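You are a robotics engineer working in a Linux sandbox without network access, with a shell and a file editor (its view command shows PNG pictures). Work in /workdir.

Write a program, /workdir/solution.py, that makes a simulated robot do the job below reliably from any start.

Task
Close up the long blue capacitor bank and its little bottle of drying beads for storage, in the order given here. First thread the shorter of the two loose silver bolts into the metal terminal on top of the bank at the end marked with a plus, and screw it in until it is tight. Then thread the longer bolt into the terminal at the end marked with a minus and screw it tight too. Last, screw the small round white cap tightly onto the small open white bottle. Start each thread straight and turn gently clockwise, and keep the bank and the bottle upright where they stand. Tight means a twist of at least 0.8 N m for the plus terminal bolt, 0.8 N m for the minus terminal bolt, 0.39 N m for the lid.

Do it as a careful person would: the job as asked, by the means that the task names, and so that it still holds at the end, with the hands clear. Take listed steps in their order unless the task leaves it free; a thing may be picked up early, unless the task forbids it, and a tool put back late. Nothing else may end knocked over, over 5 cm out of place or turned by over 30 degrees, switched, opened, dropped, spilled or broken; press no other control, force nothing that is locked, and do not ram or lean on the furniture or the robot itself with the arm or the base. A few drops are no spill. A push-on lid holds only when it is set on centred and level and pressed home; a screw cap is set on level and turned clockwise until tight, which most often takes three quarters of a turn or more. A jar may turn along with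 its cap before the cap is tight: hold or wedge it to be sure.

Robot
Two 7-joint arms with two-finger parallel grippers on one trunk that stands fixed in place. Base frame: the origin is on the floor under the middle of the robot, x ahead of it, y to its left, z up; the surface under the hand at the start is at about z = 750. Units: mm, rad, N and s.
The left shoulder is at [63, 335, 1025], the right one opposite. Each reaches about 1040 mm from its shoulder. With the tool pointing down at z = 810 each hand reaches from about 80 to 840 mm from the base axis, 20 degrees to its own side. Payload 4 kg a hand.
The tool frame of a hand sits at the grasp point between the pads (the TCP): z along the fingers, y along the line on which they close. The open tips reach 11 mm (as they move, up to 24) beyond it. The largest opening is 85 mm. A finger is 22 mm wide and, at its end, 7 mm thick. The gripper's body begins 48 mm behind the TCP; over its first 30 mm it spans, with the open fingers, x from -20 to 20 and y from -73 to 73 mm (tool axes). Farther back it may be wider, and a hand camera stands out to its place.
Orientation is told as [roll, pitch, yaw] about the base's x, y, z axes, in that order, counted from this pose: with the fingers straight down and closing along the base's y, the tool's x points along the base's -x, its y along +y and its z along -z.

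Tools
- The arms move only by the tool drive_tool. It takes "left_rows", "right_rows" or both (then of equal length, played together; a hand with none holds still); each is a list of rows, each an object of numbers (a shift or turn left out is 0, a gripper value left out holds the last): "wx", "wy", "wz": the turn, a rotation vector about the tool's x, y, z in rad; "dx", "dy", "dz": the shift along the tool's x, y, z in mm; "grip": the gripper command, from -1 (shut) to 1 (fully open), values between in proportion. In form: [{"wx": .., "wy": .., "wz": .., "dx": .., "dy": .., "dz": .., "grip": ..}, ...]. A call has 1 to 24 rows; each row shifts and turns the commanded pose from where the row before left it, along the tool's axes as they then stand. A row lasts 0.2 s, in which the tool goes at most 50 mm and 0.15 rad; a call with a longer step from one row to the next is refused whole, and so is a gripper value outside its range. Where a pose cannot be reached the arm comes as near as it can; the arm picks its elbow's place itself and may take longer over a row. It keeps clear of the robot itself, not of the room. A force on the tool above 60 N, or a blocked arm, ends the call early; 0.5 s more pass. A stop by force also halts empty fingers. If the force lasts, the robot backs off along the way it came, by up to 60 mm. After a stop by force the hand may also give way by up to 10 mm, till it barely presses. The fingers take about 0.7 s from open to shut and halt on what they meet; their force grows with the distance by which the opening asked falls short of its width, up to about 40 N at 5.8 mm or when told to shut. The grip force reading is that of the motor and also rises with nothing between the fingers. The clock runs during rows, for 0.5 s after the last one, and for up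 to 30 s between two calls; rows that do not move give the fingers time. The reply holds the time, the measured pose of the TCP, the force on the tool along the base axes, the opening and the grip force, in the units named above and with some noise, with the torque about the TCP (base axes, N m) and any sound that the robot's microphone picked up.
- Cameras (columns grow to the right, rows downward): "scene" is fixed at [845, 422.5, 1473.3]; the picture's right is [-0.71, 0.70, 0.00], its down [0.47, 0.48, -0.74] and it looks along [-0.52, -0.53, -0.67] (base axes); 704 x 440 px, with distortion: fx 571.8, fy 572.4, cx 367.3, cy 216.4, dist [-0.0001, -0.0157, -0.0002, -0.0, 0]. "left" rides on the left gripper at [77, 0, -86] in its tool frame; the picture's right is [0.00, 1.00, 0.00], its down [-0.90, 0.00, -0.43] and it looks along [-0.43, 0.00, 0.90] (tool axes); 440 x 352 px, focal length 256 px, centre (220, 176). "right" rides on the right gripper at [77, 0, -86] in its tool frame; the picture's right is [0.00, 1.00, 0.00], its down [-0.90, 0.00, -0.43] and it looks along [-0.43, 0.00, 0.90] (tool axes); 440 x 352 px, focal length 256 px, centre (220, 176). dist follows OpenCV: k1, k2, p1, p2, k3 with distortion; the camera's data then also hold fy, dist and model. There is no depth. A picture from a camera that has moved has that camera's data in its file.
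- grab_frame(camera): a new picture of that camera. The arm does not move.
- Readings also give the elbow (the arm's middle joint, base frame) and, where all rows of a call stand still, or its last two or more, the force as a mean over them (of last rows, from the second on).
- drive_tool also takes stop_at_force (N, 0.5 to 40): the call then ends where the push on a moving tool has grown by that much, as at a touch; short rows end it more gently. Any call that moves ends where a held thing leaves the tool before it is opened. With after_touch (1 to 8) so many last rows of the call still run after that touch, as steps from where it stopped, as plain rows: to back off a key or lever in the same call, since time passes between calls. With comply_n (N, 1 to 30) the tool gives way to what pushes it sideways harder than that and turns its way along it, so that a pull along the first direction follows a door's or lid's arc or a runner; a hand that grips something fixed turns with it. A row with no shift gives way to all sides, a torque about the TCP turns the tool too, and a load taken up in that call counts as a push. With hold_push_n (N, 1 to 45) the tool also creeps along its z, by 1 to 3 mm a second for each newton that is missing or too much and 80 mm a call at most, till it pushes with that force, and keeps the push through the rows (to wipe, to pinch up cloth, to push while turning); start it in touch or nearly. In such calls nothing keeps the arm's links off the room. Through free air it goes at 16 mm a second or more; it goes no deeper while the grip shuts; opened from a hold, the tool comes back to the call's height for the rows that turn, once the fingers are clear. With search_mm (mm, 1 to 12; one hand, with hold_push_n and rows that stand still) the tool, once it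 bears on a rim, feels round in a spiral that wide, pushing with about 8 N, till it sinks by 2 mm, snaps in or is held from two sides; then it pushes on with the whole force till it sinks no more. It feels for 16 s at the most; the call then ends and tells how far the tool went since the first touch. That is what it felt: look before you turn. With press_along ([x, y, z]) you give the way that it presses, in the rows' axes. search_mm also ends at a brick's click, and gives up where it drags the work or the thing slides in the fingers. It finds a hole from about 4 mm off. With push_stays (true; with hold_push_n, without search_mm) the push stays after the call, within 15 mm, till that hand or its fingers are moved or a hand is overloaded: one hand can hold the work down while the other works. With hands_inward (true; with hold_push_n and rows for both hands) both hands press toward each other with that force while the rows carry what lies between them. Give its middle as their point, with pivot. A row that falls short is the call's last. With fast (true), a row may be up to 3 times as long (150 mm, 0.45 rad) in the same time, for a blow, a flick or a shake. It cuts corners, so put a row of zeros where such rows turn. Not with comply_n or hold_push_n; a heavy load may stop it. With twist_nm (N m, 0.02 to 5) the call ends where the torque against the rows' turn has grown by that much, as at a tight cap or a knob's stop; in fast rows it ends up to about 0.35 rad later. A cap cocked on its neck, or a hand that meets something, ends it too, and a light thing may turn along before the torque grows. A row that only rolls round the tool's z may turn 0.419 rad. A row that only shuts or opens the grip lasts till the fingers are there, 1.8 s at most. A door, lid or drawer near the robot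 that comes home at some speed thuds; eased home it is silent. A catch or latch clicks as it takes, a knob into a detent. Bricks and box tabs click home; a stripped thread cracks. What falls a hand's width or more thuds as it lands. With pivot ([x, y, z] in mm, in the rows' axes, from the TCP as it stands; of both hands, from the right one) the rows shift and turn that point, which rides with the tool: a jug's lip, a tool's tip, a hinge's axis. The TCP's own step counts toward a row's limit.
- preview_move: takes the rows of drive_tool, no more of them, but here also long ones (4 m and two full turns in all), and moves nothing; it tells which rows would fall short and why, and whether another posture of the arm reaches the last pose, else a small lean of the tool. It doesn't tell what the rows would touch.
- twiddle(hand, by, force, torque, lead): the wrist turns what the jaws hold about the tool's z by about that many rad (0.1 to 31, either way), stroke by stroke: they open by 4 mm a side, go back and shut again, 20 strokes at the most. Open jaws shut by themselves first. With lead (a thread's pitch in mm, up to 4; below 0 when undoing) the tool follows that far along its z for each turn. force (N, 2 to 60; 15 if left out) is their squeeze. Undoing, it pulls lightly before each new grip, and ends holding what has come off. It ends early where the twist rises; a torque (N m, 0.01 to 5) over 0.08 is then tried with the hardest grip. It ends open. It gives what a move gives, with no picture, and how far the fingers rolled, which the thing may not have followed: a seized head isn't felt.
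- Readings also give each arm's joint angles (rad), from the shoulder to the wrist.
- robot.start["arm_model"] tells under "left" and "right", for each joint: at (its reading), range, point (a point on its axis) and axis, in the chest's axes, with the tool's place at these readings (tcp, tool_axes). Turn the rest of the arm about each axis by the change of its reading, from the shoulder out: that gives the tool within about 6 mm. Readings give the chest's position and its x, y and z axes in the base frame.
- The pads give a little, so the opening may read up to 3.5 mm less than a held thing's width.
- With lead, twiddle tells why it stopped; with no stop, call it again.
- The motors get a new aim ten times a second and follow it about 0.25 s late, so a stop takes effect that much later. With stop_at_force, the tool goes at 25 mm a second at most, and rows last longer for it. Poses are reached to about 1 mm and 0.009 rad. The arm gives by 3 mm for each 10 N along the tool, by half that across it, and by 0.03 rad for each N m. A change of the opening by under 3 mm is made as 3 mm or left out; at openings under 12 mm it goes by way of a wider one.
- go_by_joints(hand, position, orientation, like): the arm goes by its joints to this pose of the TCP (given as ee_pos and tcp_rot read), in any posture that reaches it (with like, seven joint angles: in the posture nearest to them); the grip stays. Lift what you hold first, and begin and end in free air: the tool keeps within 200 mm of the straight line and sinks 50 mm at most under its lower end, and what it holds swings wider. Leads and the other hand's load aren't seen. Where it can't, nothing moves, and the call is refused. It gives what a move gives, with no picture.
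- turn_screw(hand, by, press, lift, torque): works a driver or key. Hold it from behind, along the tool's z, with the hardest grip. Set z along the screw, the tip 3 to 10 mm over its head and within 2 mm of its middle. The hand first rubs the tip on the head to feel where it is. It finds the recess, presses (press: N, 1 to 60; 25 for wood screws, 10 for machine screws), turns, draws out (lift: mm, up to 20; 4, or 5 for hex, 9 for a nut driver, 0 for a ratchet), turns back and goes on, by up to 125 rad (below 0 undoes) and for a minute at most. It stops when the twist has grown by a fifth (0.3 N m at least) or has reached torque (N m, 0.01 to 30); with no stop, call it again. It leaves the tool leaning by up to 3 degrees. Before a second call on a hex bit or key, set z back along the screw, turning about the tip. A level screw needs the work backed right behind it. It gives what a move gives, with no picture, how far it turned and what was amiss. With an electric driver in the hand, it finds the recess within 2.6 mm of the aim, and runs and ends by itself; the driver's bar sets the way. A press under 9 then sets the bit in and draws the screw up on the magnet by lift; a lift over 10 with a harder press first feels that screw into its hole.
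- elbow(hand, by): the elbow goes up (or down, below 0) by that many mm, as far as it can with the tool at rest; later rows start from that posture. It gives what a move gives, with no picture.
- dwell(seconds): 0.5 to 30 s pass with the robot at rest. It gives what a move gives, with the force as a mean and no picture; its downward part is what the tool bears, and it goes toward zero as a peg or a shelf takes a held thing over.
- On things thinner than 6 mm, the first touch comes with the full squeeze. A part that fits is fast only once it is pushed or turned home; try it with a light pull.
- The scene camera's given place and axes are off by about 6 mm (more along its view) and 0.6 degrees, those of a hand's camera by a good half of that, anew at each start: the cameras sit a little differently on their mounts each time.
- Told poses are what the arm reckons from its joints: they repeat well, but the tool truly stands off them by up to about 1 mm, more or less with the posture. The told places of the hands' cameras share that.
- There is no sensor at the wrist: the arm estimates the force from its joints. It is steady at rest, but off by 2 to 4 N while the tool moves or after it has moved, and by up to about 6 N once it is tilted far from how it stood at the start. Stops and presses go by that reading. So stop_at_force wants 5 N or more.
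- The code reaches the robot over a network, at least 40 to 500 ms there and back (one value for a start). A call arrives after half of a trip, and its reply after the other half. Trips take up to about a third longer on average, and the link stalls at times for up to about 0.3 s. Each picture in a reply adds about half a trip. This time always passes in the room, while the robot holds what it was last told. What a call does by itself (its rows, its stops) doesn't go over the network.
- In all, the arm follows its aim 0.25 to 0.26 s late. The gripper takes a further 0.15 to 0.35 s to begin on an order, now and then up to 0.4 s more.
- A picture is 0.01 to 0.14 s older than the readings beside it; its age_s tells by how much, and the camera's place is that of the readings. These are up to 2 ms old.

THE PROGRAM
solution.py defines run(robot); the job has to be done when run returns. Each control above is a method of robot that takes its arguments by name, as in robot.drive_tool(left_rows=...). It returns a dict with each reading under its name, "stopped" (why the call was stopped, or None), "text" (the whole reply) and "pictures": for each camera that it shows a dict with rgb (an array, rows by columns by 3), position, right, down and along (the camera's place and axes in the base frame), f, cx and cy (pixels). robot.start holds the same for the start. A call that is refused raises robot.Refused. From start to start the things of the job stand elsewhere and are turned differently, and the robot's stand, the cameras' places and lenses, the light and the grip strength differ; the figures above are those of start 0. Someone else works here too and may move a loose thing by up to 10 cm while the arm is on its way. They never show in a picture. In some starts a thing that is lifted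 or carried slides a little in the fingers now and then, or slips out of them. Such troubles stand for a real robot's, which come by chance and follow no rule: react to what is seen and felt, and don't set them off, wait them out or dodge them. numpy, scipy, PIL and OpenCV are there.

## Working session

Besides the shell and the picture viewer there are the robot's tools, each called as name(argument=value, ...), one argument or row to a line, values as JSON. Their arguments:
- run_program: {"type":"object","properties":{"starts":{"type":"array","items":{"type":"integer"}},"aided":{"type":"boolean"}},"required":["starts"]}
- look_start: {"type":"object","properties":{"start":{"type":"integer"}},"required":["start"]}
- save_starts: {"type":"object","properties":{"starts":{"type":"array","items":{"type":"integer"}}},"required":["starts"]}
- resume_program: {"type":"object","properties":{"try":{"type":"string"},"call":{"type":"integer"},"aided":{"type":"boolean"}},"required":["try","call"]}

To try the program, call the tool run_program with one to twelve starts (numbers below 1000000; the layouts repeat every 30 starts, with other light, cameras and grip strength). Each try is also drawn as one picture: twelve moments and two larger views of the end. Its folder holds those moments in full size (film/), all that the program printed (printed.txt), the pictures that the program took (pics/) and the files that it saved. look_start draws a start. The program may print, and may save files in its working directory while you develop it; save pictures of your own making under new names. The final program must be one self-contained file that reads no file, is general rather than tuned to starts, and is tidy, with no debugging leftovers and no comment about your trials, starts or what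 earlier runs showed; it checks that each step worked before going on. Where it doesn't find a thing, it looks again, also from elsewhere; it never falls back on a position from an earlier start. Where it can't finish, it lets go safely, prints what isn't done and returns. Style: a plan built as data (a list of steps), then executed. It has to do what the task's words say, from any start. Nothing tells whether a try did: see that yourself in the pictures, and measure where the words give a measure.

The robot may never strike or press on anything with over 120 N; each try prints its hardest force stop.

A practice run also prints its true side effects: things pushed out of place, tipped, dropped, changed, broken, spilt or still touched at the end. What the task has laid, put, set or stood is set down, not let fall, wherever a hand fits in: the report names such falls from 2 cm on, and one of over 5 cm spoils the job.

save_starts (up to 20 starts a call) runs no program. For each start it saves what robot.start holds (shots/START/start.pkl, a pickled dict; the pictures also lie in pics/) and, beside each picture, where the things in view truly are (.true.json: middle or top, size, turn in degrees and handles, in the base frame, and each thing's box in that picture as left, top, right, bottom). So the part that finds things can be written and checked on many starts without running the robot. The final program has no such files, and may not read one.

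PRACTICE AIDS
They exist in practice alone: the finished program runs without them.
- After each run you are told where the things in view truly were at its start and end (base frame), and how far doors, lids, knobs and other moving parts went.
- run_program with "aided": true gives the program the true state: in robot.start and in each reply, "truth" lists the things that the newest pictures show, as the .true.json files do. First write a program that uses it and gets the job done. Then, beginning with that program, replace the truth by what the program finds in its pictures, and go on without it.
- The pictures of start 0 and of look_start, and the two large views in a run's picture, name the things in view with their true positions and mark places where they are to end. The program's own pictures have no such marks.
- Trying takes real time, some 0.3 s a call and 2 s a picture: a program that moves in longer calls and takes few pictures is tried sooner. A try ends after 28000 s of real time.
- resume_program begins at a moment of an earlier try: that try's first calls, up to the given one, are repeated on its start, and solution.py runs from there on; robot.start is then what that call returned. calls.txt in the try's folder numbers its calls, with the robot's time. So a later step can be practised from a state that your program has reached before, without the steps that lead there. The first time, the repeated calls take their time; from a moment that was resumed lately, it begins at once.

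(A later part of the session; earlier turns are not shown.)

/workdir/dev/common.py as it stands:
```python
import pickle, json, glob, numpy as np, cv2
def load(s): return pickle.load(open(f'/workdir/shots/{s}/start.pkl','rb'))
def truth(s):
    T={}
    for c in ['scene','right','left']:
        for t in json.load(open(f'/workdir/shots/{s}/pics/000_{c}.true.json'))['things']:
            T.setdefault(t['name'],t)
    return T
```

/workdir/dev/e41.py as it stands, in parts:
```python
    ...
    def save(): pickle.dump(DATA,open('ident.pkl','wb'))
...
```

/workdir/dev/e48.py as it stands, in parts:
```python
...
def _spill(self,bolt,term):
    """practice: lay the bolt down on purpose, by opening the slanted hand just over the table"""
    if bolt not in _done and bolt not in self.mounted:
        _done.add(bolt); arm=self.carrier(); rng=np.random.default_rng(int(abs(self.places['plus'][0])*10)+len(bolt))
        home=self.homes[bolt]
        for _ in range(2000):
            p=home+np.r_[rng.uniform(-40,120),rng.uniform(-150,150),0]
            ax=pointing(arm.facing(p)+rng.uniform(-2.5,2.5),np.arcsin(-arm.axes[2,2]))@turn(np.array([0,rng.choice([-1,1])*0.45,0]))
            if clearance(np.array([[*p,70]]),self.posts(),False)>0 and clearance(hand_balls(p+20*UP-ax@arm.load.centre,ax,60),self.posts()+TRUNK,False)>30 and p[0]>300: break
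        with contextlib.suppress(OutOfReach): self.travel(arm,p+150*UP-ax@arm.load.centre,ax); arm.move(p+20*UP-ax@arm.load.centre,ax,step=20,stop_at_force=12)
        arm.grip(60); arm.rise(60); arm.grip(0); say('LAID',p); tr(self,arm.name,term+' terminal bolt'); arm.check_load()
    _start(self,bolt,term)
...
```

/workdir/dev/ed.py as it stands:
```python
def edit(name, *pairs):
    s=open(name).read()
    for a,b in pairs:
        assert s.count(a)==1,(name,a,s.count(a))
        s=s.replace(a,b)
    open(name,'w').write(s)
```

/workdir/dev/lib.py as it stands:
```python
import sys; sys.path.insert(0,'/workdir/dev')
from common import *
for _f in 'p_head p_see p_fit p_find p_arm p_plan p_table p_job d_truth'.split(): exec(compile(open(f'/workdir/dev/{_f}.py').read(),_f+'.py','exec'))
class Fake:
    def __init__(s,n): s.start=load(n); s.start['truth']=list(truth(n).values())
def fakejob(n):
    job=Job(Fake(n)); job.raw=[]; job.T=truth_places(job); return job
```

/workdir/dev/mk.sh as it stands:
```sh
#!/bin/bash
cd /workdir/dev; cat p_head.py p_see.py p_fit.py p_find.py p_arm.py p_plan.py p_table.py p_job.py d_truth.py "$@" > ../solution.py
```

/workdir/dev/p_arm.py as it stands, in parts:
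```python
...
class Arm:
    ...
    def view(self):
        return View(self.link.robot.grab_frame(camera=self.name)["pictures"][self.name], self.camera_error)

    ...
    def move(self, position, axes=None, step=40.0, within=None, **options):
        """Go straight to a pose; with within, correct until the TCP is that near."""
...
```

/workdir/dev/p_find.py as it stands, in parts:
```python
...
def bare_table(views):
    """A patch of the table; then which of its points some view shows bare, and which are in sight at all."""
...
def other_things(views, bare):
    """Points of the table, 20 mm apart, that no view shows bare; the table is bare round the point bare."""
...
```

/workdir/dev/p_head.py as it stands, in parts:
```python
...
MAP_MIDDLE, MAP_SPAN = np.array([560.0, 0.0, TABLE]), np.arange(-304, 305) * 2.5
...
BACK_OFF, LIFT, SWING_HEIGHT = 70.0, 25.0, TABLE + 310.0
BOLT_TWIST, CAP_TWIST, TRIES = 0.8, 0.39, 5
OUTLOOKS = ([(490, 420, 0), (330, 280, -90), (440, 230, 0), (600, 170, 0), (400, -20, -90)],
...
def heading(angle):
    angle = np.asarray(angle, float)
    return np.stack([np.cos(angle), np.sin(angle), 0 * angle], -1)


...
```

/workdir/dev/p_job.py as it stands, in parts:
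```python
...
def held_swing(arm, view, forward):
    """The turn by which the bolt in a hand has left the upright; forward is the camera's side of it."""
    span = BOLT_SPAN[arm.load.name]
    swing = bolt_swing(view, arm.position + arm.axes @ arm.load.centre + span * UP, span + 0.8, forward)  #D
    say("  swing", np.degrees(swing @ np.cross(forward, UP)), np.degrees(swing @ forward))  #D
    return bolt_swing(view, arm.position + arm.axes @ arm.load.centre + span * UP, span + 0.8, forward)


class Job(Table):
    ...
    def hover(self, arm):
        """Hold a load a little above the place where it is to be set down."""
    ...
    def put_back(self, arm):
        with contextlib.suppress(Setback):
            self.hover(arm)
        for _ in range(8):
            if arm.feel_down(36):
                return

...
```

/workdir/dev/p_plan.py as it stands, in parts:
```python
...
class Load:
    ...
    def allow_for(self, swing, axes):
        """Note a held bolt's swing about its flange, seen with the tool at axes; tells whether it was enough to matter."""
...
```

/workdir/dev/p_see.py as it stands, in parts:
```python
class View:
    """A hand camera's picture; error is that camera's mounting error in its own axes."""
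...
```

run_program(
  starts=[350,339,331,332,335,337],
  aided=true,
)

```text
start 350: the program ran to its end; ended at 577 s after 207 calls; force stops 0; side effects: minus bolt tipped; picture: runs/079_start350/film.png
truly, at the start (base frame, mm): supercapacitor bank middle [574.0, -140.0, 821.0], turned -98.0 degrees; silica gel bottle middle [377.0, 322.0, 782.0], turned -8.0 degrees; plus terminal bolt middle [430.0, -180.0, 776.0], turned 90.0 degrees; plus terminal washer middle [430.0, -180.0, 758.0], slid to -0.2 (shut 0.0, open 27.0); minus terminal bolt middle [430.0, -20.0, 784.0], turned 90.0 degrees; minus terminal nut middle [430.0, -20.0, 765.0], turned to 90.0 degrees (shut 0.0, open 12470.0); minus terminal washer middle [430.0, -20.0, 758.0], slid to -0.2 (shut 0.0, open 43.0); lid middle [420.0, 120.0, 756.0], turned 90.0 degrees
truly, at the end (base frame, mm): supercapacitor bank middle [574.0, -140.0, 821.0], turned -98.0 degrees; silica gel bottle middle [377.0, 322.0, 782.0], turned -8.0 degrees; black box lid middle [676.0, -584.0, 813.0], turned 105.0 degrees; black storage box middle [676.0, -584.0, 789.0], turned 105.0 degrees; disc case lid middle [678.0, -590.0, 760.0], turned to -0.0 degrees (shut 0.0, open 175.0); clear disc case middle [678.0, -590.0, 754.0], turned 105.0 degrees; blank disc middle [764.0, -720.0, 811.0], turned -150.0 degrees; blank disc middle [764.0, -720.0, 807.0], turned 90.0 degrees; shrink-wrapped pack of blank discs middle [764.0, -720.0, 782.0], turned 90.0 degrees; offcut of white wire middle [745.0, -768.0, 778.0]; disc spindle middle [764.0, -720.0, 804.0], turned 90.0 degrees; steel parts dish middle [700.0, 345.0, 771.0], turned 90.0 degrees; plus terminal bolt middle [394.0, -251.0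, 776.0], turned -50.0 degrees
truly, parts that move: plus terminal washer slides from 0 (shut) to 27 (open) mm: -0.2 at the start, -0.2 to 0 on the way, -0.2 at the end; minus terminal nut turns from 0 (shut) to 12470 (open) degrees: 90 at the start, 90 to 90 on the way, 90 at the end; minus terminal washer slides from 0 (shut) to 43 (open) mm: -0.2 at the start, -0.2 to 0 on the way, -0 at the end; disc case lid turns from 0 (shut) to 175 (open) degrees: -0 at the start, -0 to -0 on the way, -0 at the end; plus terminal nut turns from 0 (shut) to 7862 (open) degrees: 90 at the start, 90 to 90 on the way, 90 at the end; black probe-end clip lever turns from 0 (shut) to 38 (open) degrees: 3.1 at the start, 3.1 to 3.1 on the way, 3.1 at the end; multimeter range dial turns from 0 (shut) to 180 (open) degrees: 54 at the start, 54 to 54 on the way, 54 at the end; minus spring washer slides from 0 (shut) to 44 (open) mm: 0.3 at the start, 0.3 to 0.3 on the way, 0.3 at the end
0 short bolt wall 135 stood 0 [1. 0.] 188 s
1 long bolt SETBACK the right hand was stopped in row 15 (right hand): the held thing left the tool; the commanded pose is now the measured one

start 339: the program ran to its end; ended at 437 s after 159 calls; force stops 0; side effects: plus bolt tipped; picture: runs/079_start339/film.png
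truly, at the start (base frame, mm): supercapacitor bank middle [515.0, -127.0, 821.0], turned 93.0 degrees; silica gel bottle middle [489.0, 160.0, 782.0], turned -80.0 degrees; lid middle [320.0, 120.0, 756.0], turned 90.0 degrees; insulating tape middle [570.0, 150.0, 759.0], turned 90.0 degrees; minus terminal bolt middle [330.0, -20.0, 784.0], turned 90.0 degrees; plus terminal bolt middle [330.0, -180.0, 776.0], turned 90.0 degrees; minus terminal nut middle [330.0, -20.0, 765.0], turned to 90.0 degrees (shut 0.0, open 12470.0); steel parts dish middle [600.0, 345.0, 771.0], turned 90.0 degrees; minus terminal washer middle [330.0, -20.0, 758.0], slid to -0.2 (shut 0.0, open 43.0); plus terminal nut middle [330.0, -180.0, 765.0], turned to 90.0 degrees (shut 0.0, open 7862.0); nine-volt battery middle [668.0, 165.0, 774.0], turned 75.0 degrees; plus terminal washer middle [330.0, -180.0, 758.0], slid to -0.2 (shut 0.0, open 27.0); round battery middle [665.0, 240.0, 757.0], turned 78.0 degrees; nine-volt battery middle [680.0, 115.0, 774.0], turned 100.0 degrees
truly, at the end (base frame, mm): supercapacitor bank middle [515.0, -127.0, 821.0], turned 93.0 degrees; silica gel bottle middle [489.0, 160.0, 782.0], turned -80.0 degrees; black box lid middle [576.0, -584.0, 813.0], turned 105.0 degrees; black storage box middle [576.0, -584.0, 789.0], turned 105.0 degrees; disc case lid middle [578.0, -590.0, 760.0], turned to -0.0 degrees (shut 0.0, open 175.0); clear disc case middle [578.0, -590.0, 754.0], turned 105.0 degrees; blank disc middle [663.0, -721.0, 811.0], turned -150.0 degrees; blank disc middle [663.0, -720.0, 809.0], turned 170.0 degrees; blank disc middle [663.0, -720.0, 807.0], turned 90.0 degrees; shrink-wrapped pack of blank discs middle [664.0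, -721.0, 782.0], turned 90.0 degrees; offcut of white wire middle [644.0, -769.0, 778.0]; disc spindle middle [664.0, -721.0, 804.0], turned 90.0 degrees; yellow duster middle [702.0, 537.0, 751.0], its own corners [[805.0, 437.0, 751.0], [804.0, 634.0, 751.0], [606.0, 634.0, 751.0], [607.0, 437.0, 752.0]], 100% lying open; steel parts dish middle [600.0, 345.0, 771.0], turned 90.0 degrees; red test probe middle [722.0, -453.0, 758.0], turned 89.0 degrees; black test probe middle [678.0, -393.0, 756.0], turned 57.0 degrees
truly, parts that move: minus terminal nut turns from 0 (shut) to 12470 (open) degrees: 90 at the start, 90 to 90 on the way, 90 at the end; minus terminal washer slides from 0 (shut) to 43 (open) mm: -0.2 at the start, -0.2 to -0.2 on the way, -0.2 at the end; plus terminal nut turns from 0 (shut) to 7862 (open) degrees: 90 at the start, 90 to 90 on the way, 90 at the end; plus terminal washer slides from 0 (shut) to 27 (open) mm: -0.2 at the start, -0.2 to 0 on the way, 0 at the end; disc case lid turns from 0 (shut) to 175 (open) degrees: -0 at the start, -0 to -0 on the way, -0 at the end; black probe-end clip lever turns from 0 (shut) to 38 (open) degrees: 3.1 at the start, 3.1 to 3.1 on the way, 3.1 at the end; red probe-end clip lever turns from 0 (shut) to 38 (open) degrees: 3.4 at the start, 3.4 to 3.4 on the way, 3.4 at the end; multimeter range dial turns from 0 (shut) to 180 (open) degrees: 54 at the start, 54 to 54 on the way, 54 at the end
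0 short bolt SETBACK the short bolt did not stay as it was set down

start 331: the program ran to its end; ended at 1115 s after 408 calls; force stops 0; side effects: none; picture: runs/079_start331/film.png
truly, at the start (base frame, mm): supercapacitor bank middle [457.0, -52.0, 821.0], turned 93.0 degrees; silica gel bottle middle [455.0, 327.0, 782.0], turned 66.0 degrees; plus terminal bolt middle [380.0, -130.0, 776.0], turned 90.0 degrees; minus terminal bolt middle [380.0, 30.0, 784.0], turned 90.0 degrees; lid middle [370.0, 170.0, 756.0], turned 90.0 degrees; plus terminal washer middle [380.0, -130.0, 758.0], slid to -0.2 (shut 0.0, open 27.0); minus terminal nut middle [380.0, 30.0, 765.0], turned to 90.0 degrees (shut 0.0, open 12470.0); insulating tape middle [620.0, 200.0, 759.0], turned 90.0 degrees; minus terminal washer middle [380.0, 30.0, 758.0], slid to -0.2 (shut 0.0, open 43.0); steel parts dish middle [650.0, 395.0, 771.0], turned 90.0 degrees; nine-volt battery middle [718.0, 215.0, 774.0], turned 75.0 degrees; round battery middle [715.0, 290.0, 757.0], turned 78.0 degrees; nine-volt battery middle [730.0, 165.0, 774.0], turned 100.0 degrees; round battery middle [750.0, 290.0, 757.0], turned 98.0 degrees
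truly, at the end (base frame, mm): supercapacitor bank middle [457.0, -52.0, 821.0], turned 93.0 degrees; silica gel bottle middle [455.0, 327.0, 782.0], turned 66.0 degrees; minus terminal bolt middle [379.0, 28.0, 784.0], turned -141.0 degrees; minus terminal nut middle [379.0, 28.0, 765.0], turned to 90.0 degrees (shut 0.0, open 12470.0); minus terminal washer middle [379.0, 28.0, 758.0], slid to -0.2 (shut 0.0, open 43.0); black box lid middle [626.0, -534.0, 813.0], turned 105.0 degrees; lid middle [370.0, 170.0, 756.0], turned 90.0 degrees; black storage box middle [626.0, -534.0, 789.0], turned 105.0 degrees; disc case lid middle [628.0, -540.0, 760.0], turned to -0.0 degrees (shut 0.0, open 175.0); clear disc case middle [628.0, -540.0, 754.0], turned 105.0 degrees; plus terminal bolt middle [458.0, -377.0, 776.0], turned 1.0 degrees; blank disc middle [713.0, -671.0, 811.0], turned -150.0 degrees; blank disc middle [713.0, -670.0, 809.0], turned 170.0 degrees; blank disc middle [713.0, -670.0, 807.0], turned 90.0 degrees; plus terminal nut middle [458.0, -377.0, 765.0], turned to 90.0 degrees (shut 0.0, open 7862.0); plus terminal washer middle [458.0, -377.0, 758.0], slid to -0.2 (shut 0.0, open 27.0)
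truly, parts that move: plus terminal washer slides from 0 (shut) to 27 (open) mm: -0.2 at the start, -0.2 to 0 on the way, -0.2 at the end; minus terminal nut turns from 0 (shut) to 12470 (open) degrees: 90 at the start, 90 to 90 on the way, 90 at the end; minus terminal washer slides from 0 (shut) to 43 (open) mm: -0.2 at the start, -0.2 to 0 on the way, -0.2 at the end; disc case lid turns from 0 (shut) to 175 (open) degrees: -0 at the start, -0 to -0 on the way, -0 at the end; black probe-end clip lever turns from 0 (shut) to 38 (open) degrees: 3.1 at the start, 3.1 to 3.1 on the way, 3.1 at the end; red probe-end clip lever turns from 0 (shut) to 38 (open) degrees: 3.4 at the start, 3.4 to 3.4 on the way, 3.4 at the end; plus terminal nut turns from 0 (shut) to 7862 (open) degrees: 90 at the start, 90 to 90 on the way, 90 at the end; multimeter range dial turns from 0 (shut) to 180 (open) degrees: 54 at the start, 54 to 54 on the way, 54 at the end
0 short bolt wall 109 stood 0 [ 0. -1.] 207 s
1 long bolt wall 106 stood 0 [-0.  0.] 111 s
2 short bolt wall 80 stood 0 [1. 1.] 174 s
3 long bolt wall 112 stood 0 [-0. -1.] 113 s

start 332: the program crashed; ended at 604 s after 231 calls; force stops 0; side effects: plus bolt tipped; picture: runs/079_start332/film.png
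truly, at the start (base frame, mm): supercapacitor bank middle [536.0, -39.0, 821.0], turned -104.0 degrees; silica gel bottle middle [547.0, 227.0, 782.0], turned -113.0 degrees; plus terminal bolt middle [430.0, -130.0, 776.0], turned 90.0 degrees; plus terminal nut middle [430.0, -130.0, 765.0], turned to 90.0 degrees (shut 0.0, open 7862.0); plus terminal washer middle [430.0, -130.0, 758.0], slid to -0.2 (shut 0.0, open 27.0); minus terminal bolt middle [430.0, 30.0, 784.0], turned 90.0 degrees; minus terminal nut middle [430.0, 30.0, 765.0], turned to 90.0 degrees (shut 0.0, open 12470.0); minus terminal washer middle [430.0, 30.0, 758.0], slid to -0.2 (shut 0.0, open 43.0); lid middle [420.0, 170.0, 756.0], turned 90.0 degrees
truly, at the end (base frame, mm): supercapacitor bank middle [536.0, -39.0, 821.0], turned -104.0 degrees; silica gel bottle middle [547.0, 227.0, 782.0], turned -113.0 degrees; black box lid middle [676.0, -534.0, 813.0], turned 105.0 degrees; black test probe middle [778.0, -343.0, 756.0], turned 57.0 degrees; pen pot middle [645.0, 620.0, 799.0], turned 90.0 degrees; black storage box middle [676.0, -534.0, 789.0], turned 105.0 degrees; disc case lid middle [678.0, -540.0, 760.0], turned to -0.0 degrees (shut 0.0, open 175.0); clear disc case middle [678.0, -540.0, 754.0], turned 105.0 degrees; black probe lead middle [822.0, -393.0, 754.0]; minus terminal bolt middle [439.0, 49.0, 784.0], turned 90.0 degrees; minus terminal nut middle [439.0, 49.0, 765.0], turned to 90.0 degrees (shut 0.0, open 12470.0); minus terminal washer middle [439.0, 49.0, 758.0], slid to -0.2 (shut 0.0, open 43.0); steel parts dish middle [700.0, 395.0, 771.0], turned 90.0 degrees; yellow duster middle [802.0, 587.0, 751.0], its own corners [[905.0, 487.0, 751.0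], [904.0, 684.0, 751.0], [705.0, 684.0, 751.0], [707.0, 487.0, 752.0]], 100% lying open
truly, parts that move: plus terminal nut turns from 0 (shut) to 7862 (open) degrees: 90 at the start, 90 to 90 on the way, 90 at the end; plus terminal washer slides from 0 (shut) to 27 (open) mm: -0.2 at the start, -0.2 to 0 on the way, -0.2 at the end; minus terminal nut turns from 0 (shut) to 12470 (open) degrees: 90 at the start, 90 to 90 on the way, 90 at the end; minus terminal washer slides from 0 (shut) to 43 (open) mm: -0.2 at the start, -0.2 to 0 on the way, -0.2 at the end; disc case lid turns from 0 (shut) to 175 (open) degrees: -0 at the start, -0 to -0 on the way, -0 at the end; black probe-end clip lever turns from 0 (shut) to 38 (open) degrees: 3.1 at the start, 3.1 to 3.1 on the way, 3.1 at the end; minus spring washer slides from 0 (shut) to 44 (open) mm: 0.3 at the start, 0.3 to 0.3 on the way, 0.3 at the end; red probe-end clip lever turns from 0 (shut) to 38 (open) degrees: 3.4 at the start, 3.4 to 3.4 on the way, 3.4 at the end
0 short bolt wall 106 stood 0 [ 0. -0.] 89 s
1 long bolt wall 106 stood 0 [-0. -0.] 97 s
Traceback (most recent call last):
  File "solution.py", line 1799, in run
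    T={t['name']:t for o in job.raw[n:] for t in o.get('truth',[])}[term+' terminal bolt']
      ~~~~~~~~~~~~~~~~~~~~~~~~~~~~~~~~~~~~~~~~~~~~~~~~~~~~~~~~~~~~~^^^^^^^^^^^^^^^^^^^^^^^
KeyError: 'plus terminal bolt'

start 335: the program crashed; ended at 50 s after 24 calls; force stops 0; side effects: none; picture: runs/079_start335/film.png
truly, at the start (base frame, mm): supercapacitor bank middle [453.0, -117.0, 821.0], turned -112.0 degrees; silica gel bottle middle [259.0, 183.0, 782.0], turned -91.0 degrees; plus terminal bolt middle [330.0, -180.0, 776.0], turned 90.0 degrees; plus terminal nut middle [330.0, -180.0, 765.0], turned to 90.0 degrees (shut 0.0, open 7862.0); plus terminal washer middle [330.0, -180.0, 758.0], slid to -0.2 (shut 0.0, open 27.0); minus terminal bolt middle [330.0, -20.0, 784.0], turned 90.0 degrees; minus terminal nut middle [330.0, -20.0, 765.0], turned to 90.0 degrees (shut 0.0, open 12470.0); minus terminal washer middle [330.0, -20.0, 758.0], slid to -0.2 (shut 0.0, open 43.0); lid middle [320.0, 120.0, 756.0], turned 90.0 degrees; insulating tape middle [570.0, 150.0, 759.0], turned 90.0 degrees; steel parts dish middle [600.0, 345.0, 771.0], turned 90.0 degrees; nine-volt battery middle [668.0, 165.0, 774.0], turned 75.0 degrees; multimeter middle [739.0, -235.0, 766.0], turned 83.0 degrees; round battery middle [665.0, 240.0, 757.0], turned 78.0 degrees; multimeter range dial middle [756.0, -237.0, 784.0], turned to 54.0 degrees (shut 0.0, open 180.0)
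truly, at the end (base frame, mm): supercapacitor bank middle [453.0, -117.0, 821.0], turned -112.0 degrees; silica gel bottle middle [259.0, 183.0, 782.0], turned -91.0 degrees; pen pot middle [545.0, 570.0, 799.0], turned 90.0 degrees; minus terminal bolt middle [330.0, -20.0, 784.0], turned 90.0 degrees; minus terminal nut middle [330.0, -20.0, 765.0], turned to 90.0 degrees (shut 0.0, open 12470.0); plus terminal bolt middle [330.0, -180.0, 776.0], turned 90.0 degrees; minus terminal washer middle [330.0, -20.0, 758.0], slid to -0.2 (shut 0.0, open 43.0); plus terminal nut middle [330.0, -180.0, 765.0], turned to 90.0 degrees (shut 0.0, open 7862.0); plus terminal washer middle [330.0, -180.0, 758.0], slid to -0.2 (shut 0.0, open 27.0); lid middle [320.0, 120.0, 756.0], turned 90.0 degrees; yellow duster middle [702.0, 537.0, 751.0], its own corners [[805.0, 437.0, 751.0], [804.0, 634.0, 751.0], [606.0, 634.0, 751.0], [607.0, 437.0, 752.0]], 100% lying open; steel parts dish middle [600.0, 345.0, 771.0], turned 90.0 degrees; insulating tape middle [570.0, 150.0, 759.0], turned 90.0 degrees; nine-volt battery middle [680.0, 115.0, 774.0], turned 100.0 degrees
truly, parts that move: plus terminal nut turns from 0 (shut) to 7862 (open) degrees: 90 at the start, 90 to 90 on the way, 90 at the end; plus terminal washer slides from 0 (shut) to 27 (open) mm: -0.2 at the start, -0.2 to -0.2 on the way, -0.2 at the end; minus terminal nut turns from 0 (shut) to 12470 (open) degrees: 90 at the start, 90 to 90 on the way, 90 at the end; minus terminal washer slides from 0 (shut) to 43 (open) mm: -0.2 at the start, -0.2 to -0.2 on the way, -0.2 at the end; multimeter range dial turns from 0 (shut) to 180 (open) degrees: 54 at the start, 54 to 54 on the way, 54 at the end; disc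 case lid turns from 0 (shut) to 175 (open) degrees: -0 at the start, -0 to -0 on the way, -0 at the end; power strip switch turns from -11 (shut) to 11 (open) degrees: -11 at the start, -11 to -11 on the way, -11 at the end; black probe-end clip lever turns from 0 (shut) to 38 (open) degrees: 3.1 at the start, 3.1 to 3.1 on the way, 3.1 at the end
Traceback (most recent call last):
  File "solution.py", line 1787, in run
    for s in PLAN[:10]: s.action(job,*s.things)
                        ~~~~~~~~^^^^^^^^^^^^^^^
  File "solution.py", line 1026, in find_cap
    raise Setback("the cap is not to be seen")
<run_path>.Setback: the cap is not to be seen

start 337: the program ran to its end; ended at 1065 s after 425 calls; force stops 0; side effects: none; picture: runs/079_start337/film.png
truly, at the start (base frame, mm): supercapacitor bank middle [513.0, -166.0, 821.0], turned -176.0 degrees; silica gel bottle middle [303.0, 324.0, 782.0], turned 156.0 degrees; minus terminal bolt middle [380.0, -70.0, 784.0], turned 90.0 degrees; plus terminal bolt middle [380.0, -230.0, 776.0], turned 90.0 degrees; lid middle [370.0, 70.0, 756.0], turned 90.0 degrees; minus terminal nut middle [380.0, -70.0, 765.0], turned to 90.0 degrees (shut 0.0, open 12470.0); minus terminal washer middle [380.0, -70.0, 758.0], slid to -0.2 (shut 0.0, open 43.0); plus terminal nut middle [380.0, -230.0, 765.0], turned to 90.0 degrees (shut 0.0, open 7862.0); plus terminal washer middle [380.0, -230.0, 758.0], slid to -0.2 (shut 0.0, open 27.0); insulating tape middle [620.0, 100.0, 759.0], turned 90.0 degrees; steel parts dish middle [650.0, 295.0, 771.0], turned 90.0 degrees; nine-volt battery middle [718.0, 115.0, 774.0], turned 75.0 degrees; round battery middle [715.0, 190.0, 757.0],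 turned 78.0 degrees
truly, at the end (base frame, mm): supercapacitor bank middle [513.0, -165.0, 821.0], turned -177.0 degrees; silica gel bottle middle [303.0, 324.0, 782.0], turned 156.0 degrees; minus terminal bolt middle [493.0, 3.0, 784.0], turned -163.0 degrees; minus terminal nut middle [493.0, 3.0, 765.0], turned to 90.0 degrees (shut 0.0, open 12470.0); minus terminal washer middle [493.0, 3.0, 758.0], slid to -0.2 (shut 0.0, open 43.0); insulating tape middle [620.0, 100.0, 759.0], turned 90.0 degrees; lid middle [370.0, 70.0, 756.0], turned 90.0 degrees; nine-volt battery middle [718.0, 115.0, 774.0], turned 75.0 degrees; nine-volt battery middle [730.0, 65.0, 774.0], turned 100.0 degrees; round battery middle [715.0, 190.0, 757.0], turned 78.0 degrees; round battery middle [750.0, 190.0, 757.0], turned 98.0 degrees; black box lid middle [626.0, -634.0, 813.0], turned 105.0 degrees; steel parts dish middle [650.0, 295.0, 771.0], turned 90.0 degrees; plus terminal bolt middle [382.0, -229.0, 776.0], turned 60.0 degrees; disc case lid middle [628.0, -640.0, 760.0], turned to -0.0 degrees (shut 0.0, open 175.0); plus terminal nut middle [382.0, -229.0, 765.0], turned to 90.0 degrees (shut 0.0, open 7862.0)
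truly, parts that move: minus terminal nut turns from 0 (shut) to 12470 (open) degrees: 90 at the start, 90 to 90 on the way, 90 at the end; minus terminal washer slides from 0 (shut) to 43 (open) mm: -0.2 at the start, -0.2 to 0 on the way, -0.2 at the end; plus terminal nut turns from 0 (shut) to 7862 (open) degrees: 90 at the start, 90 to 90 on the way, 90 at the end; plus terminal washer slides from 0 (shut) to 27 (open) mm: -0.2 at the start, -0.2 to 0 on the way, -0.2 at the end; red probe-end clip lever turns from 0 (shut) to 38 (open) degrees: 3.4 at the start, 3.4 to 3.4 on the way, 3.4 at the end; multimeter range dial turns from 0 (shut) to 180 (open) degrees: 54 at the start, 54 to 54 on the way, 54 at the end; disc case lid turns from 0 (shut) to 175 (open) degrees: -0 at the start, -0 to -0 on the way, -0 at the end; minus spring washer slides from 0 (shut) to 44 (open) mm: 0.3 at the start, 0.3 to 0.3 on the way, 0.3 at the end
0 short bolt wall 190 stood 0 [-0. -0.] 108 s
1 long bolt wall 121 stood 0 [1. 1.] 177 s
2 short bolt wall 166 stood 0 [ 1. -0.] 105 s
3 long bolt wall 135 stood 0 [ 1. -1.] 181 s
```

```bash
cd /workdir/runs; for s in 350 339; do echo "== $s"; sed -n '/LAID/,$p' 079_start$s/log.txt | grep -v "locate\|pick \|truth plus.* 0$\|truth minus.* 0$" | cut -c1-215; done; for s in 331 332 337; do echo "== $s"; grep "_moves\|swing" 079_start$s/log.txt | awk '{printf "%s %s %s %s | ",$1,$2,$3,$4}'; echo; done
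```

```text
== 350
LAID {'name': 'plus terminal bolt', 'centre': [399.0, -199.0, 762.0], 'size': [18.0, 18.0, 52.0], 'yaw': 120.0, 'tilt': 98, 'foot_top_z': [746.0, 777.0]}
  short bolt False [399.0, -199.0, 750.0] {'short bolt': 0.4, 'long bolt': 0.28}
   low_moves 0.15 right False [414.32, -194.88, 764.0] -165.0 [-0.38, 0.18, -0.89, 1.69, 0.14, 1.34, -0.27] [414.32, -264.88, 764.0] -75.0
  gripped [383.6, -202.9, 775.0] yaw [0.0, 0.0, -164.61] F [1.3, 0.3, 0.0] T [0.05, 0.22, -0.07] 16.8  []
      truth plus terminal bolt [399.0, -200.0, 786.0] 119.0 98
  carried [406.7, -234.7, 799.9] yaw [0.11, 0.0, 105.2] F [0.3, 1.3, 0.0] T [-0.33, 0.02, 0.06] 16.8  []
      truth plus terminal bolt [409.0, -250.0, 783.0] 28.0 98
  set down [406.5, -233.9, 781.5] yaw [0.11, 0.0, 105.31] F [0.3, -0.7, -1.2] T [0.08, 0.01, 0.02] 16.8 stopped in row 12 (r []
      truth plus terminal bolt [409.0, -247.0, 762.0] 28.0 98
  short bolt False [414.32, -264.88, 750.0] {'short bolt': 0.43, 'long bolt': 0.29}
   low_moves 0.98 right True [413.05, -261.85, 764.0] 102.0 [0.21, 0.26, -0.53, 1.63, 0.49, 1.52, 0.95] [395.73, -251.85, 759.3] 102.0
  gripped [405.0, -223.4, 778.0] yaw [0.23, -23.78, -77.81] F [-0.2, 1.5, -0.5] T [-0.23, -0.14, -0.03] 17.2  []
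      truth plus terminal bolt [409.0, -246.0, 786.0] 26.0 98
  carried [400.1, -271.0, 821.2] yaw [-0.4, 74.71, -78.21] F [-2.0, 1.6, 0.4] T [-0.63, -0.18, -0.55] 17.2  []
  swing -0.92 -1.38
      truth plus terminal bolt [395.0, -252.0, 797.0] -50.0 1
  set down [399.8, -270.3, 796.9] yaw [-0.4, 74.48, -78.21] F [0.8, 4.0, 2.0] T [-0.72, 0.03, -0.12] 17.2 stopped in row 17 (r []
  short bolt True [395.73, -251.85, 750.0] {'short bolt': 0.39, 'long bolt': 0.16}
  gripped [430.5, -19.4, 810.3] yaw [0.17, 0.0, -139.69] F [-0.3, -0.8, 1.4] T [-0.03, 0.0, 0.1] 16.8  []
SETBACK the right hand was stopped in row 15 (right hand): the held thing left the tool; the commanded pose is now the measured one
== 339
LAID {'name': 'plus terminal bolt', 'centre': [345.0, -265.0, 762.0], 'size': [18.0, 18.0, 52.0], 'yaw': -172.0, 'tilt': 98, 'foot_top_z': [746.0, 777.0]}
  short bolt False [345.0, -265.0, 750.0] {'short bolt': 0.45, 'long bolt': 0.32}
   low_moves 0.3 right True [343.01, -248.49, 764.0] -87.0 [-0.13, 0.09, 0.35, 1.91, -0.56, 1.51, -0.89] [360.33, -258.49, 759.3] -87.0
  gripped [345.5, -291.9, 777.2] yaw [0.11, -35.18, 92.99] F [0.8, 0.5, 0.9] T [-0.21, 0.01, 0.11] 17.2  []
      truth plus terminal bolt [344.0, -265.0, 773.0] 173.0 68
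  carried [359.6, -238.9, 824.7] yaw [0.29, 63.31, 93.28] F [-0.5, 1.7, -1.9] T [-0.3, -0.12, 0.54] 17.6  []
  swing -20.63 -6.42
      truth plus terminal bolt [361.0, -270.0, 800.0] 159.0 31
  set down [361.0, -241.7, 817.6] yaw [8.19, 42.11, 99.58] F [-1.2, 3.6, 1.3] T [-0.37, -0.11, 0.35] 13.2 stopped in row 9 (ri []
      truth plus terminal bolt [359.0, -233.0, 762.0] -179.0 98
  short bolt True [360.33, -258.49, 750.0] {'short bolt': 0.24, 'long bolt': 0.18}
SETBACK the short bolt did not stay as it was set down
== 331
low_moves 0.0 left True | high_moves 0.0 left True | sliding_moves 0.0 left False | high_moves 0.02 left False | low_moves 0.0 left True | high_moves 0.0 left True | sliding_moves 0.01 left False | high_moves 0.37 right True | swing 1.38 2.29  | low_moves 0.0 left True | high_moves 0.0 left True | sliding_moves 0.0 left False | high_moves 0.15 left True | swing -0.46 -0.46  | low_moves 0.04 right False | low_moves 0.32 right True | swing -0.46 0.46  | low_moves 0.0 left True | high_moves 0.0 left True | sliding_moves 0.0 left False | high_moves 0.13 left True | swing -0.46 0.46  | 
== 332
low_moves 0.36 right True | swing 1.38 3.21  | low_moves 0.38 left True | swing 0.46 0.46  | 
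== 337
low_moves 0.01 right False | high_moves 0.44 right True | swing -0.46 1.83  | low_moves 0.2 left False | low_moves 1.0 left True | swing 0.0 -1.38  | low_moves 0.02 right False | high_moves 0.65 right True | swing -0.46 0.46  | low_moves 0.2 left False | low_moves 1.0 left True | swing -0.46 0.46  | 
```

```bash
cd /workdir/dev; grep -n "def other_things" -A22 p_find.py | cut -d- -f2-; grep -n "def bolt_swing" -A16 p_*.py | cut -d- -f3-; grep "clutter\|LAID" ../runs/079_start331/log.txt | cut -c1-250; cat ../runs/079_start331/pics/006_left.json | tr -d '\n ' | cut -c1-400
```

```text
176:def other_things(views, bare):
    """Points of the table, 20 mm apart, that no view shows bare; the table is bare round the point bare."""
    patch, free, seen = bare_table(views)
    points, labels = patch.points, cv2.connectedComponents(free)[1]
    around = labels[(free > 0) & (np.linalg.norm(points - bare, axis=-1) < 100)]
    if not len(around):
        return np.zeros((0, 3))
    table, hull = (labels == np.bincount(around).argmax()).astype(np.uint8), np.zeros_like(free)
    cv2.fillConvexPoly(hull, cv2.convexHull(cv2.findNonZero(table)), 1)
    things = cv2.morphologyEx(cv2.erode(hull, np.ones((13, 13))) & seen & (1 - table), cv2.MORPH_OPEN, np.ones((9, 9)))
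    return points[::8, ::8][(things - cv2.erode(things, np.ones((17, 17))))[::8, ::8] > 0]
p_find.py:117:def bolt_swing(view, flange, span, forward):
    """The turn by which a bolt that is held at its flange has left the upright, told by the near rim of its washer."""
    ahead, aside = np.mgrid[-60:61, -25:26].reshape(2, -1, 1) * 0.008
    swings, washer = ahead * np.cross(forward, UP) + aside * forward, flange - span * UP
    rim = (WASHER_RADIUS * heading(bearing(forward) + np.linspace(-1.5, 1.5, 31)) - span * UP) @ np.swapaxes(turn(swings), 1, 2)
    patch = Patch(view, washer, 60, 0.4)
    flat = (view.behind(flange + rim, washer[2]) - patch.points[0, 0]) / patch.step
    cells = np.rint(flat).astype(int).clip(0, len(patch.points) - 1)
    normal = 1j * np.gradient(flat[..., 0] + 1j * flat[..., 1], axis=1)
    match = (patch.edges[cells[..., 1], cells[..., 0]] * (abs(normal) / normal) ** 2).real.mean(1)
    return swings[(match - 0.15 * np.linalg.norm(swings, axis=1)).argmax()]


def cross_bar(views, terminal, other):
    """How dark the cross bar of the sign beside a terminal is, as a share of its long bar."""
    along = unit(at_height(other - terminal, 0))
    span = np.arange(-24, 25) * 0.5
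  clutter 218 {'cap': [370.1, 170.3, 762.0], 'plus': [465.8, -211.0, 893.0], 'minus': [446.9, 114.1, 893.0], 'bottle': [454.4, 326.6, 814.0], 'long bolt': [379.1, 29.8, 759.3], 'short bolt': [380.5, -129.9, 759.3]}
LAID {'name': 'plus terminal bolt', 'centre': [326.0, -219.0, 762.0], 'size': [18.0, 18.0, 52.0], 'yaw': -73.0, 'tilt': 98, 'foot_top_z': [746.0, 777.0]}
LAID {'name': 'minus terminal bolt', 'centre': [318.0, -41.0, 761.0], 'size': [18.0, 18.0, 68.0], 'yaw': -67.0, 'tilt': 95, 'foot_top_z': [747.0, 776.0]}
LAID {'name': 'plus terminal bolt', 'centre': [384.0, -289.0, 762.0], 'size': [18.0, 18.0, 52.0], 'yaw': -155.0, 'tilt': 98, 'foot_top_z': [746.0, 777.0]}
LAID {'name': 'minus terminal bolt', 'centre': [315.0, -86.0, 761.0], 'size': [18.0, 18.0, 68.0], 'yaw': 132.0, 'tilt': 95, 'foot_top_z': [748.0, 775.0]}
{"position":[567.6,420.1,1156.0],"right":[-0.0008,-1.0,0.003],"down":[-0.9013,0.002,0.4331],"along":[-0.4331,-0.0024,-0.9013],"f":256.3,"cx":220.0,"cy":176.0,"age_s":0.063}
```

```bash
cd /workdir/dev; cat > t63.py <<'E'
from lib import *
import glob,json,sys
from PIL import Image
ims=[]
for run,cap in [('079_start331',[370,170]),('079_start337',[370,70]),('076_start350',[420,120])]:
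    views=[]
    for f in sorted(glob.glob(f'../runs/{run}/pics/0[0-3]?_*.png')):
        if '/000' in f: continue
        p=json.load(open(f[:-4]+'.json')); p['rgb']=np.array(Image.open(f).convert('RGB')); views.append(View(p,np.zeros(6)))
    pts=other_things(views,np.array(cap+[762.]))
    patch,free,seen=bare_table(views)
    im=np.zeros(free.shape+(3,),np.uint8); im[seen>0]=60; im[free>0]=200
    for p in pts: cv2.circle(im,tuple(((p-MAP_MIDDLE)[:2]/2.5+304).astype(int).tolist()),2,(255,0,0),-1)
    for x in (200,300,400,500): cv2.line(im,(int((x-560)/2.5+304),0),(int((x-560)/2.5+304),608),(0,120,255),1)
    ims.append(im[:,100:500])
Image.fromarray(np.hstack(ims)).save('/tmp/cl.png')
E
python t63.py
```

```text
(no output)
```

View /tmp/cl.png

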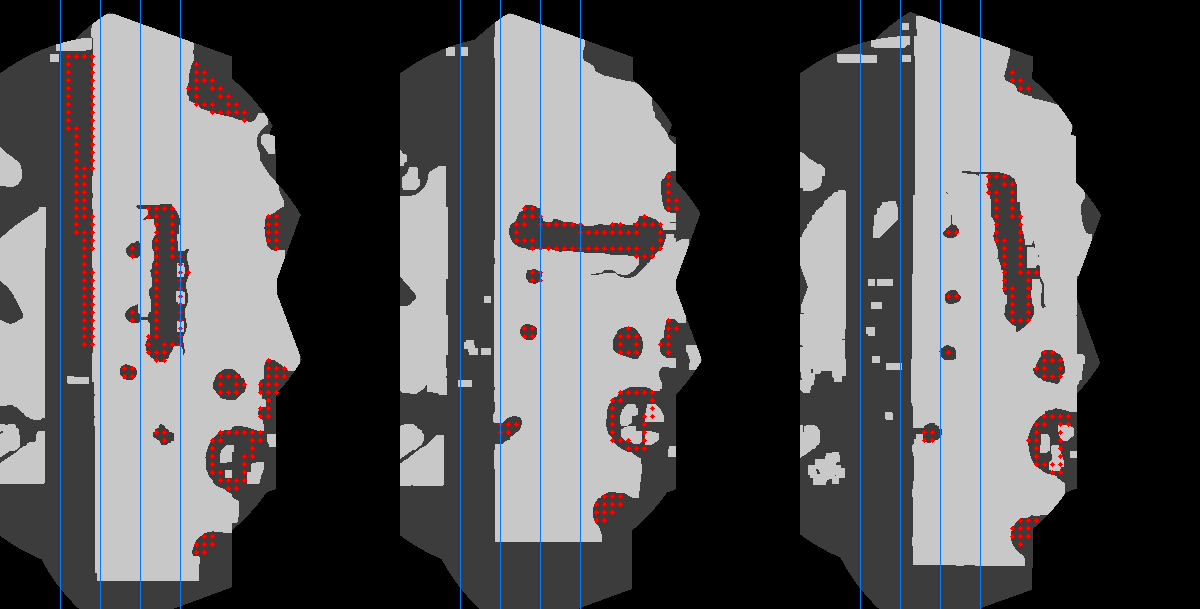

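```bash
cd /workdir/dev; cat > ch6.py <<'E'
from ed import edit
edit('p_find.py',
('''    cv2.fillConvexPoly(hull, cv2.convexHull(cv2.findNonZero(table)), 1)
    things = cv2.morphologyEx(cv2.erode(hull, np.ones((13, 13))) & seen & (1 - table), cv2.MORPH_OPEN, np.ones((9, 9)))
''','''    inland = cv2.erode(table, np.ones((17, 17)))
    if inland.any():
        cv2.fillConvexPoly(hull, cv2.convexHull(cv2.findNonZero(inland)), 1)
    things = cv2.morphologyEx(hull & seen & (1 - table), cv2.MORPH_OPEN, np.ones((9, 9)))
'''))
edit('p_job.py',
('''        self.hover(arm)
        if move.upright:
            arm.load.allow_for(held_swing(arm, arm.view(), -heading(arm.angle)), arm.axes)
''','''        for _ in range(3 * move.upright):
            self.hover(arm)
            if not arm.load.allow_for(held_swing(arm, arm.view(), -heading(arm.angle)), arm.axes):
                break
'''))
edit('p_head.py',("0.8, 0.39, 5","0.8, 0.39, 7"))
E
python ch6.py; python t63.py; python - <<'E'
import numpy as np
from PIL import Image
a=np.array(Image.open('/tmp/cl.png')); r=(a[...,0]==255)&(a[...,1]==0); print(r[:,:100].sum(), r[:,100:400].sum())
E
sed -i "s/arm.move(p+20\*UP-ax@arm.load.centre,ax,step=20/arm.move(p+12*UP-ax@arm.load.centre,ax,step=20/; s/and p\[0\]>300/and p[0]>home[0]-10/" e48.py; ./mk.sh e48.py
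```

```text
0 1591
```

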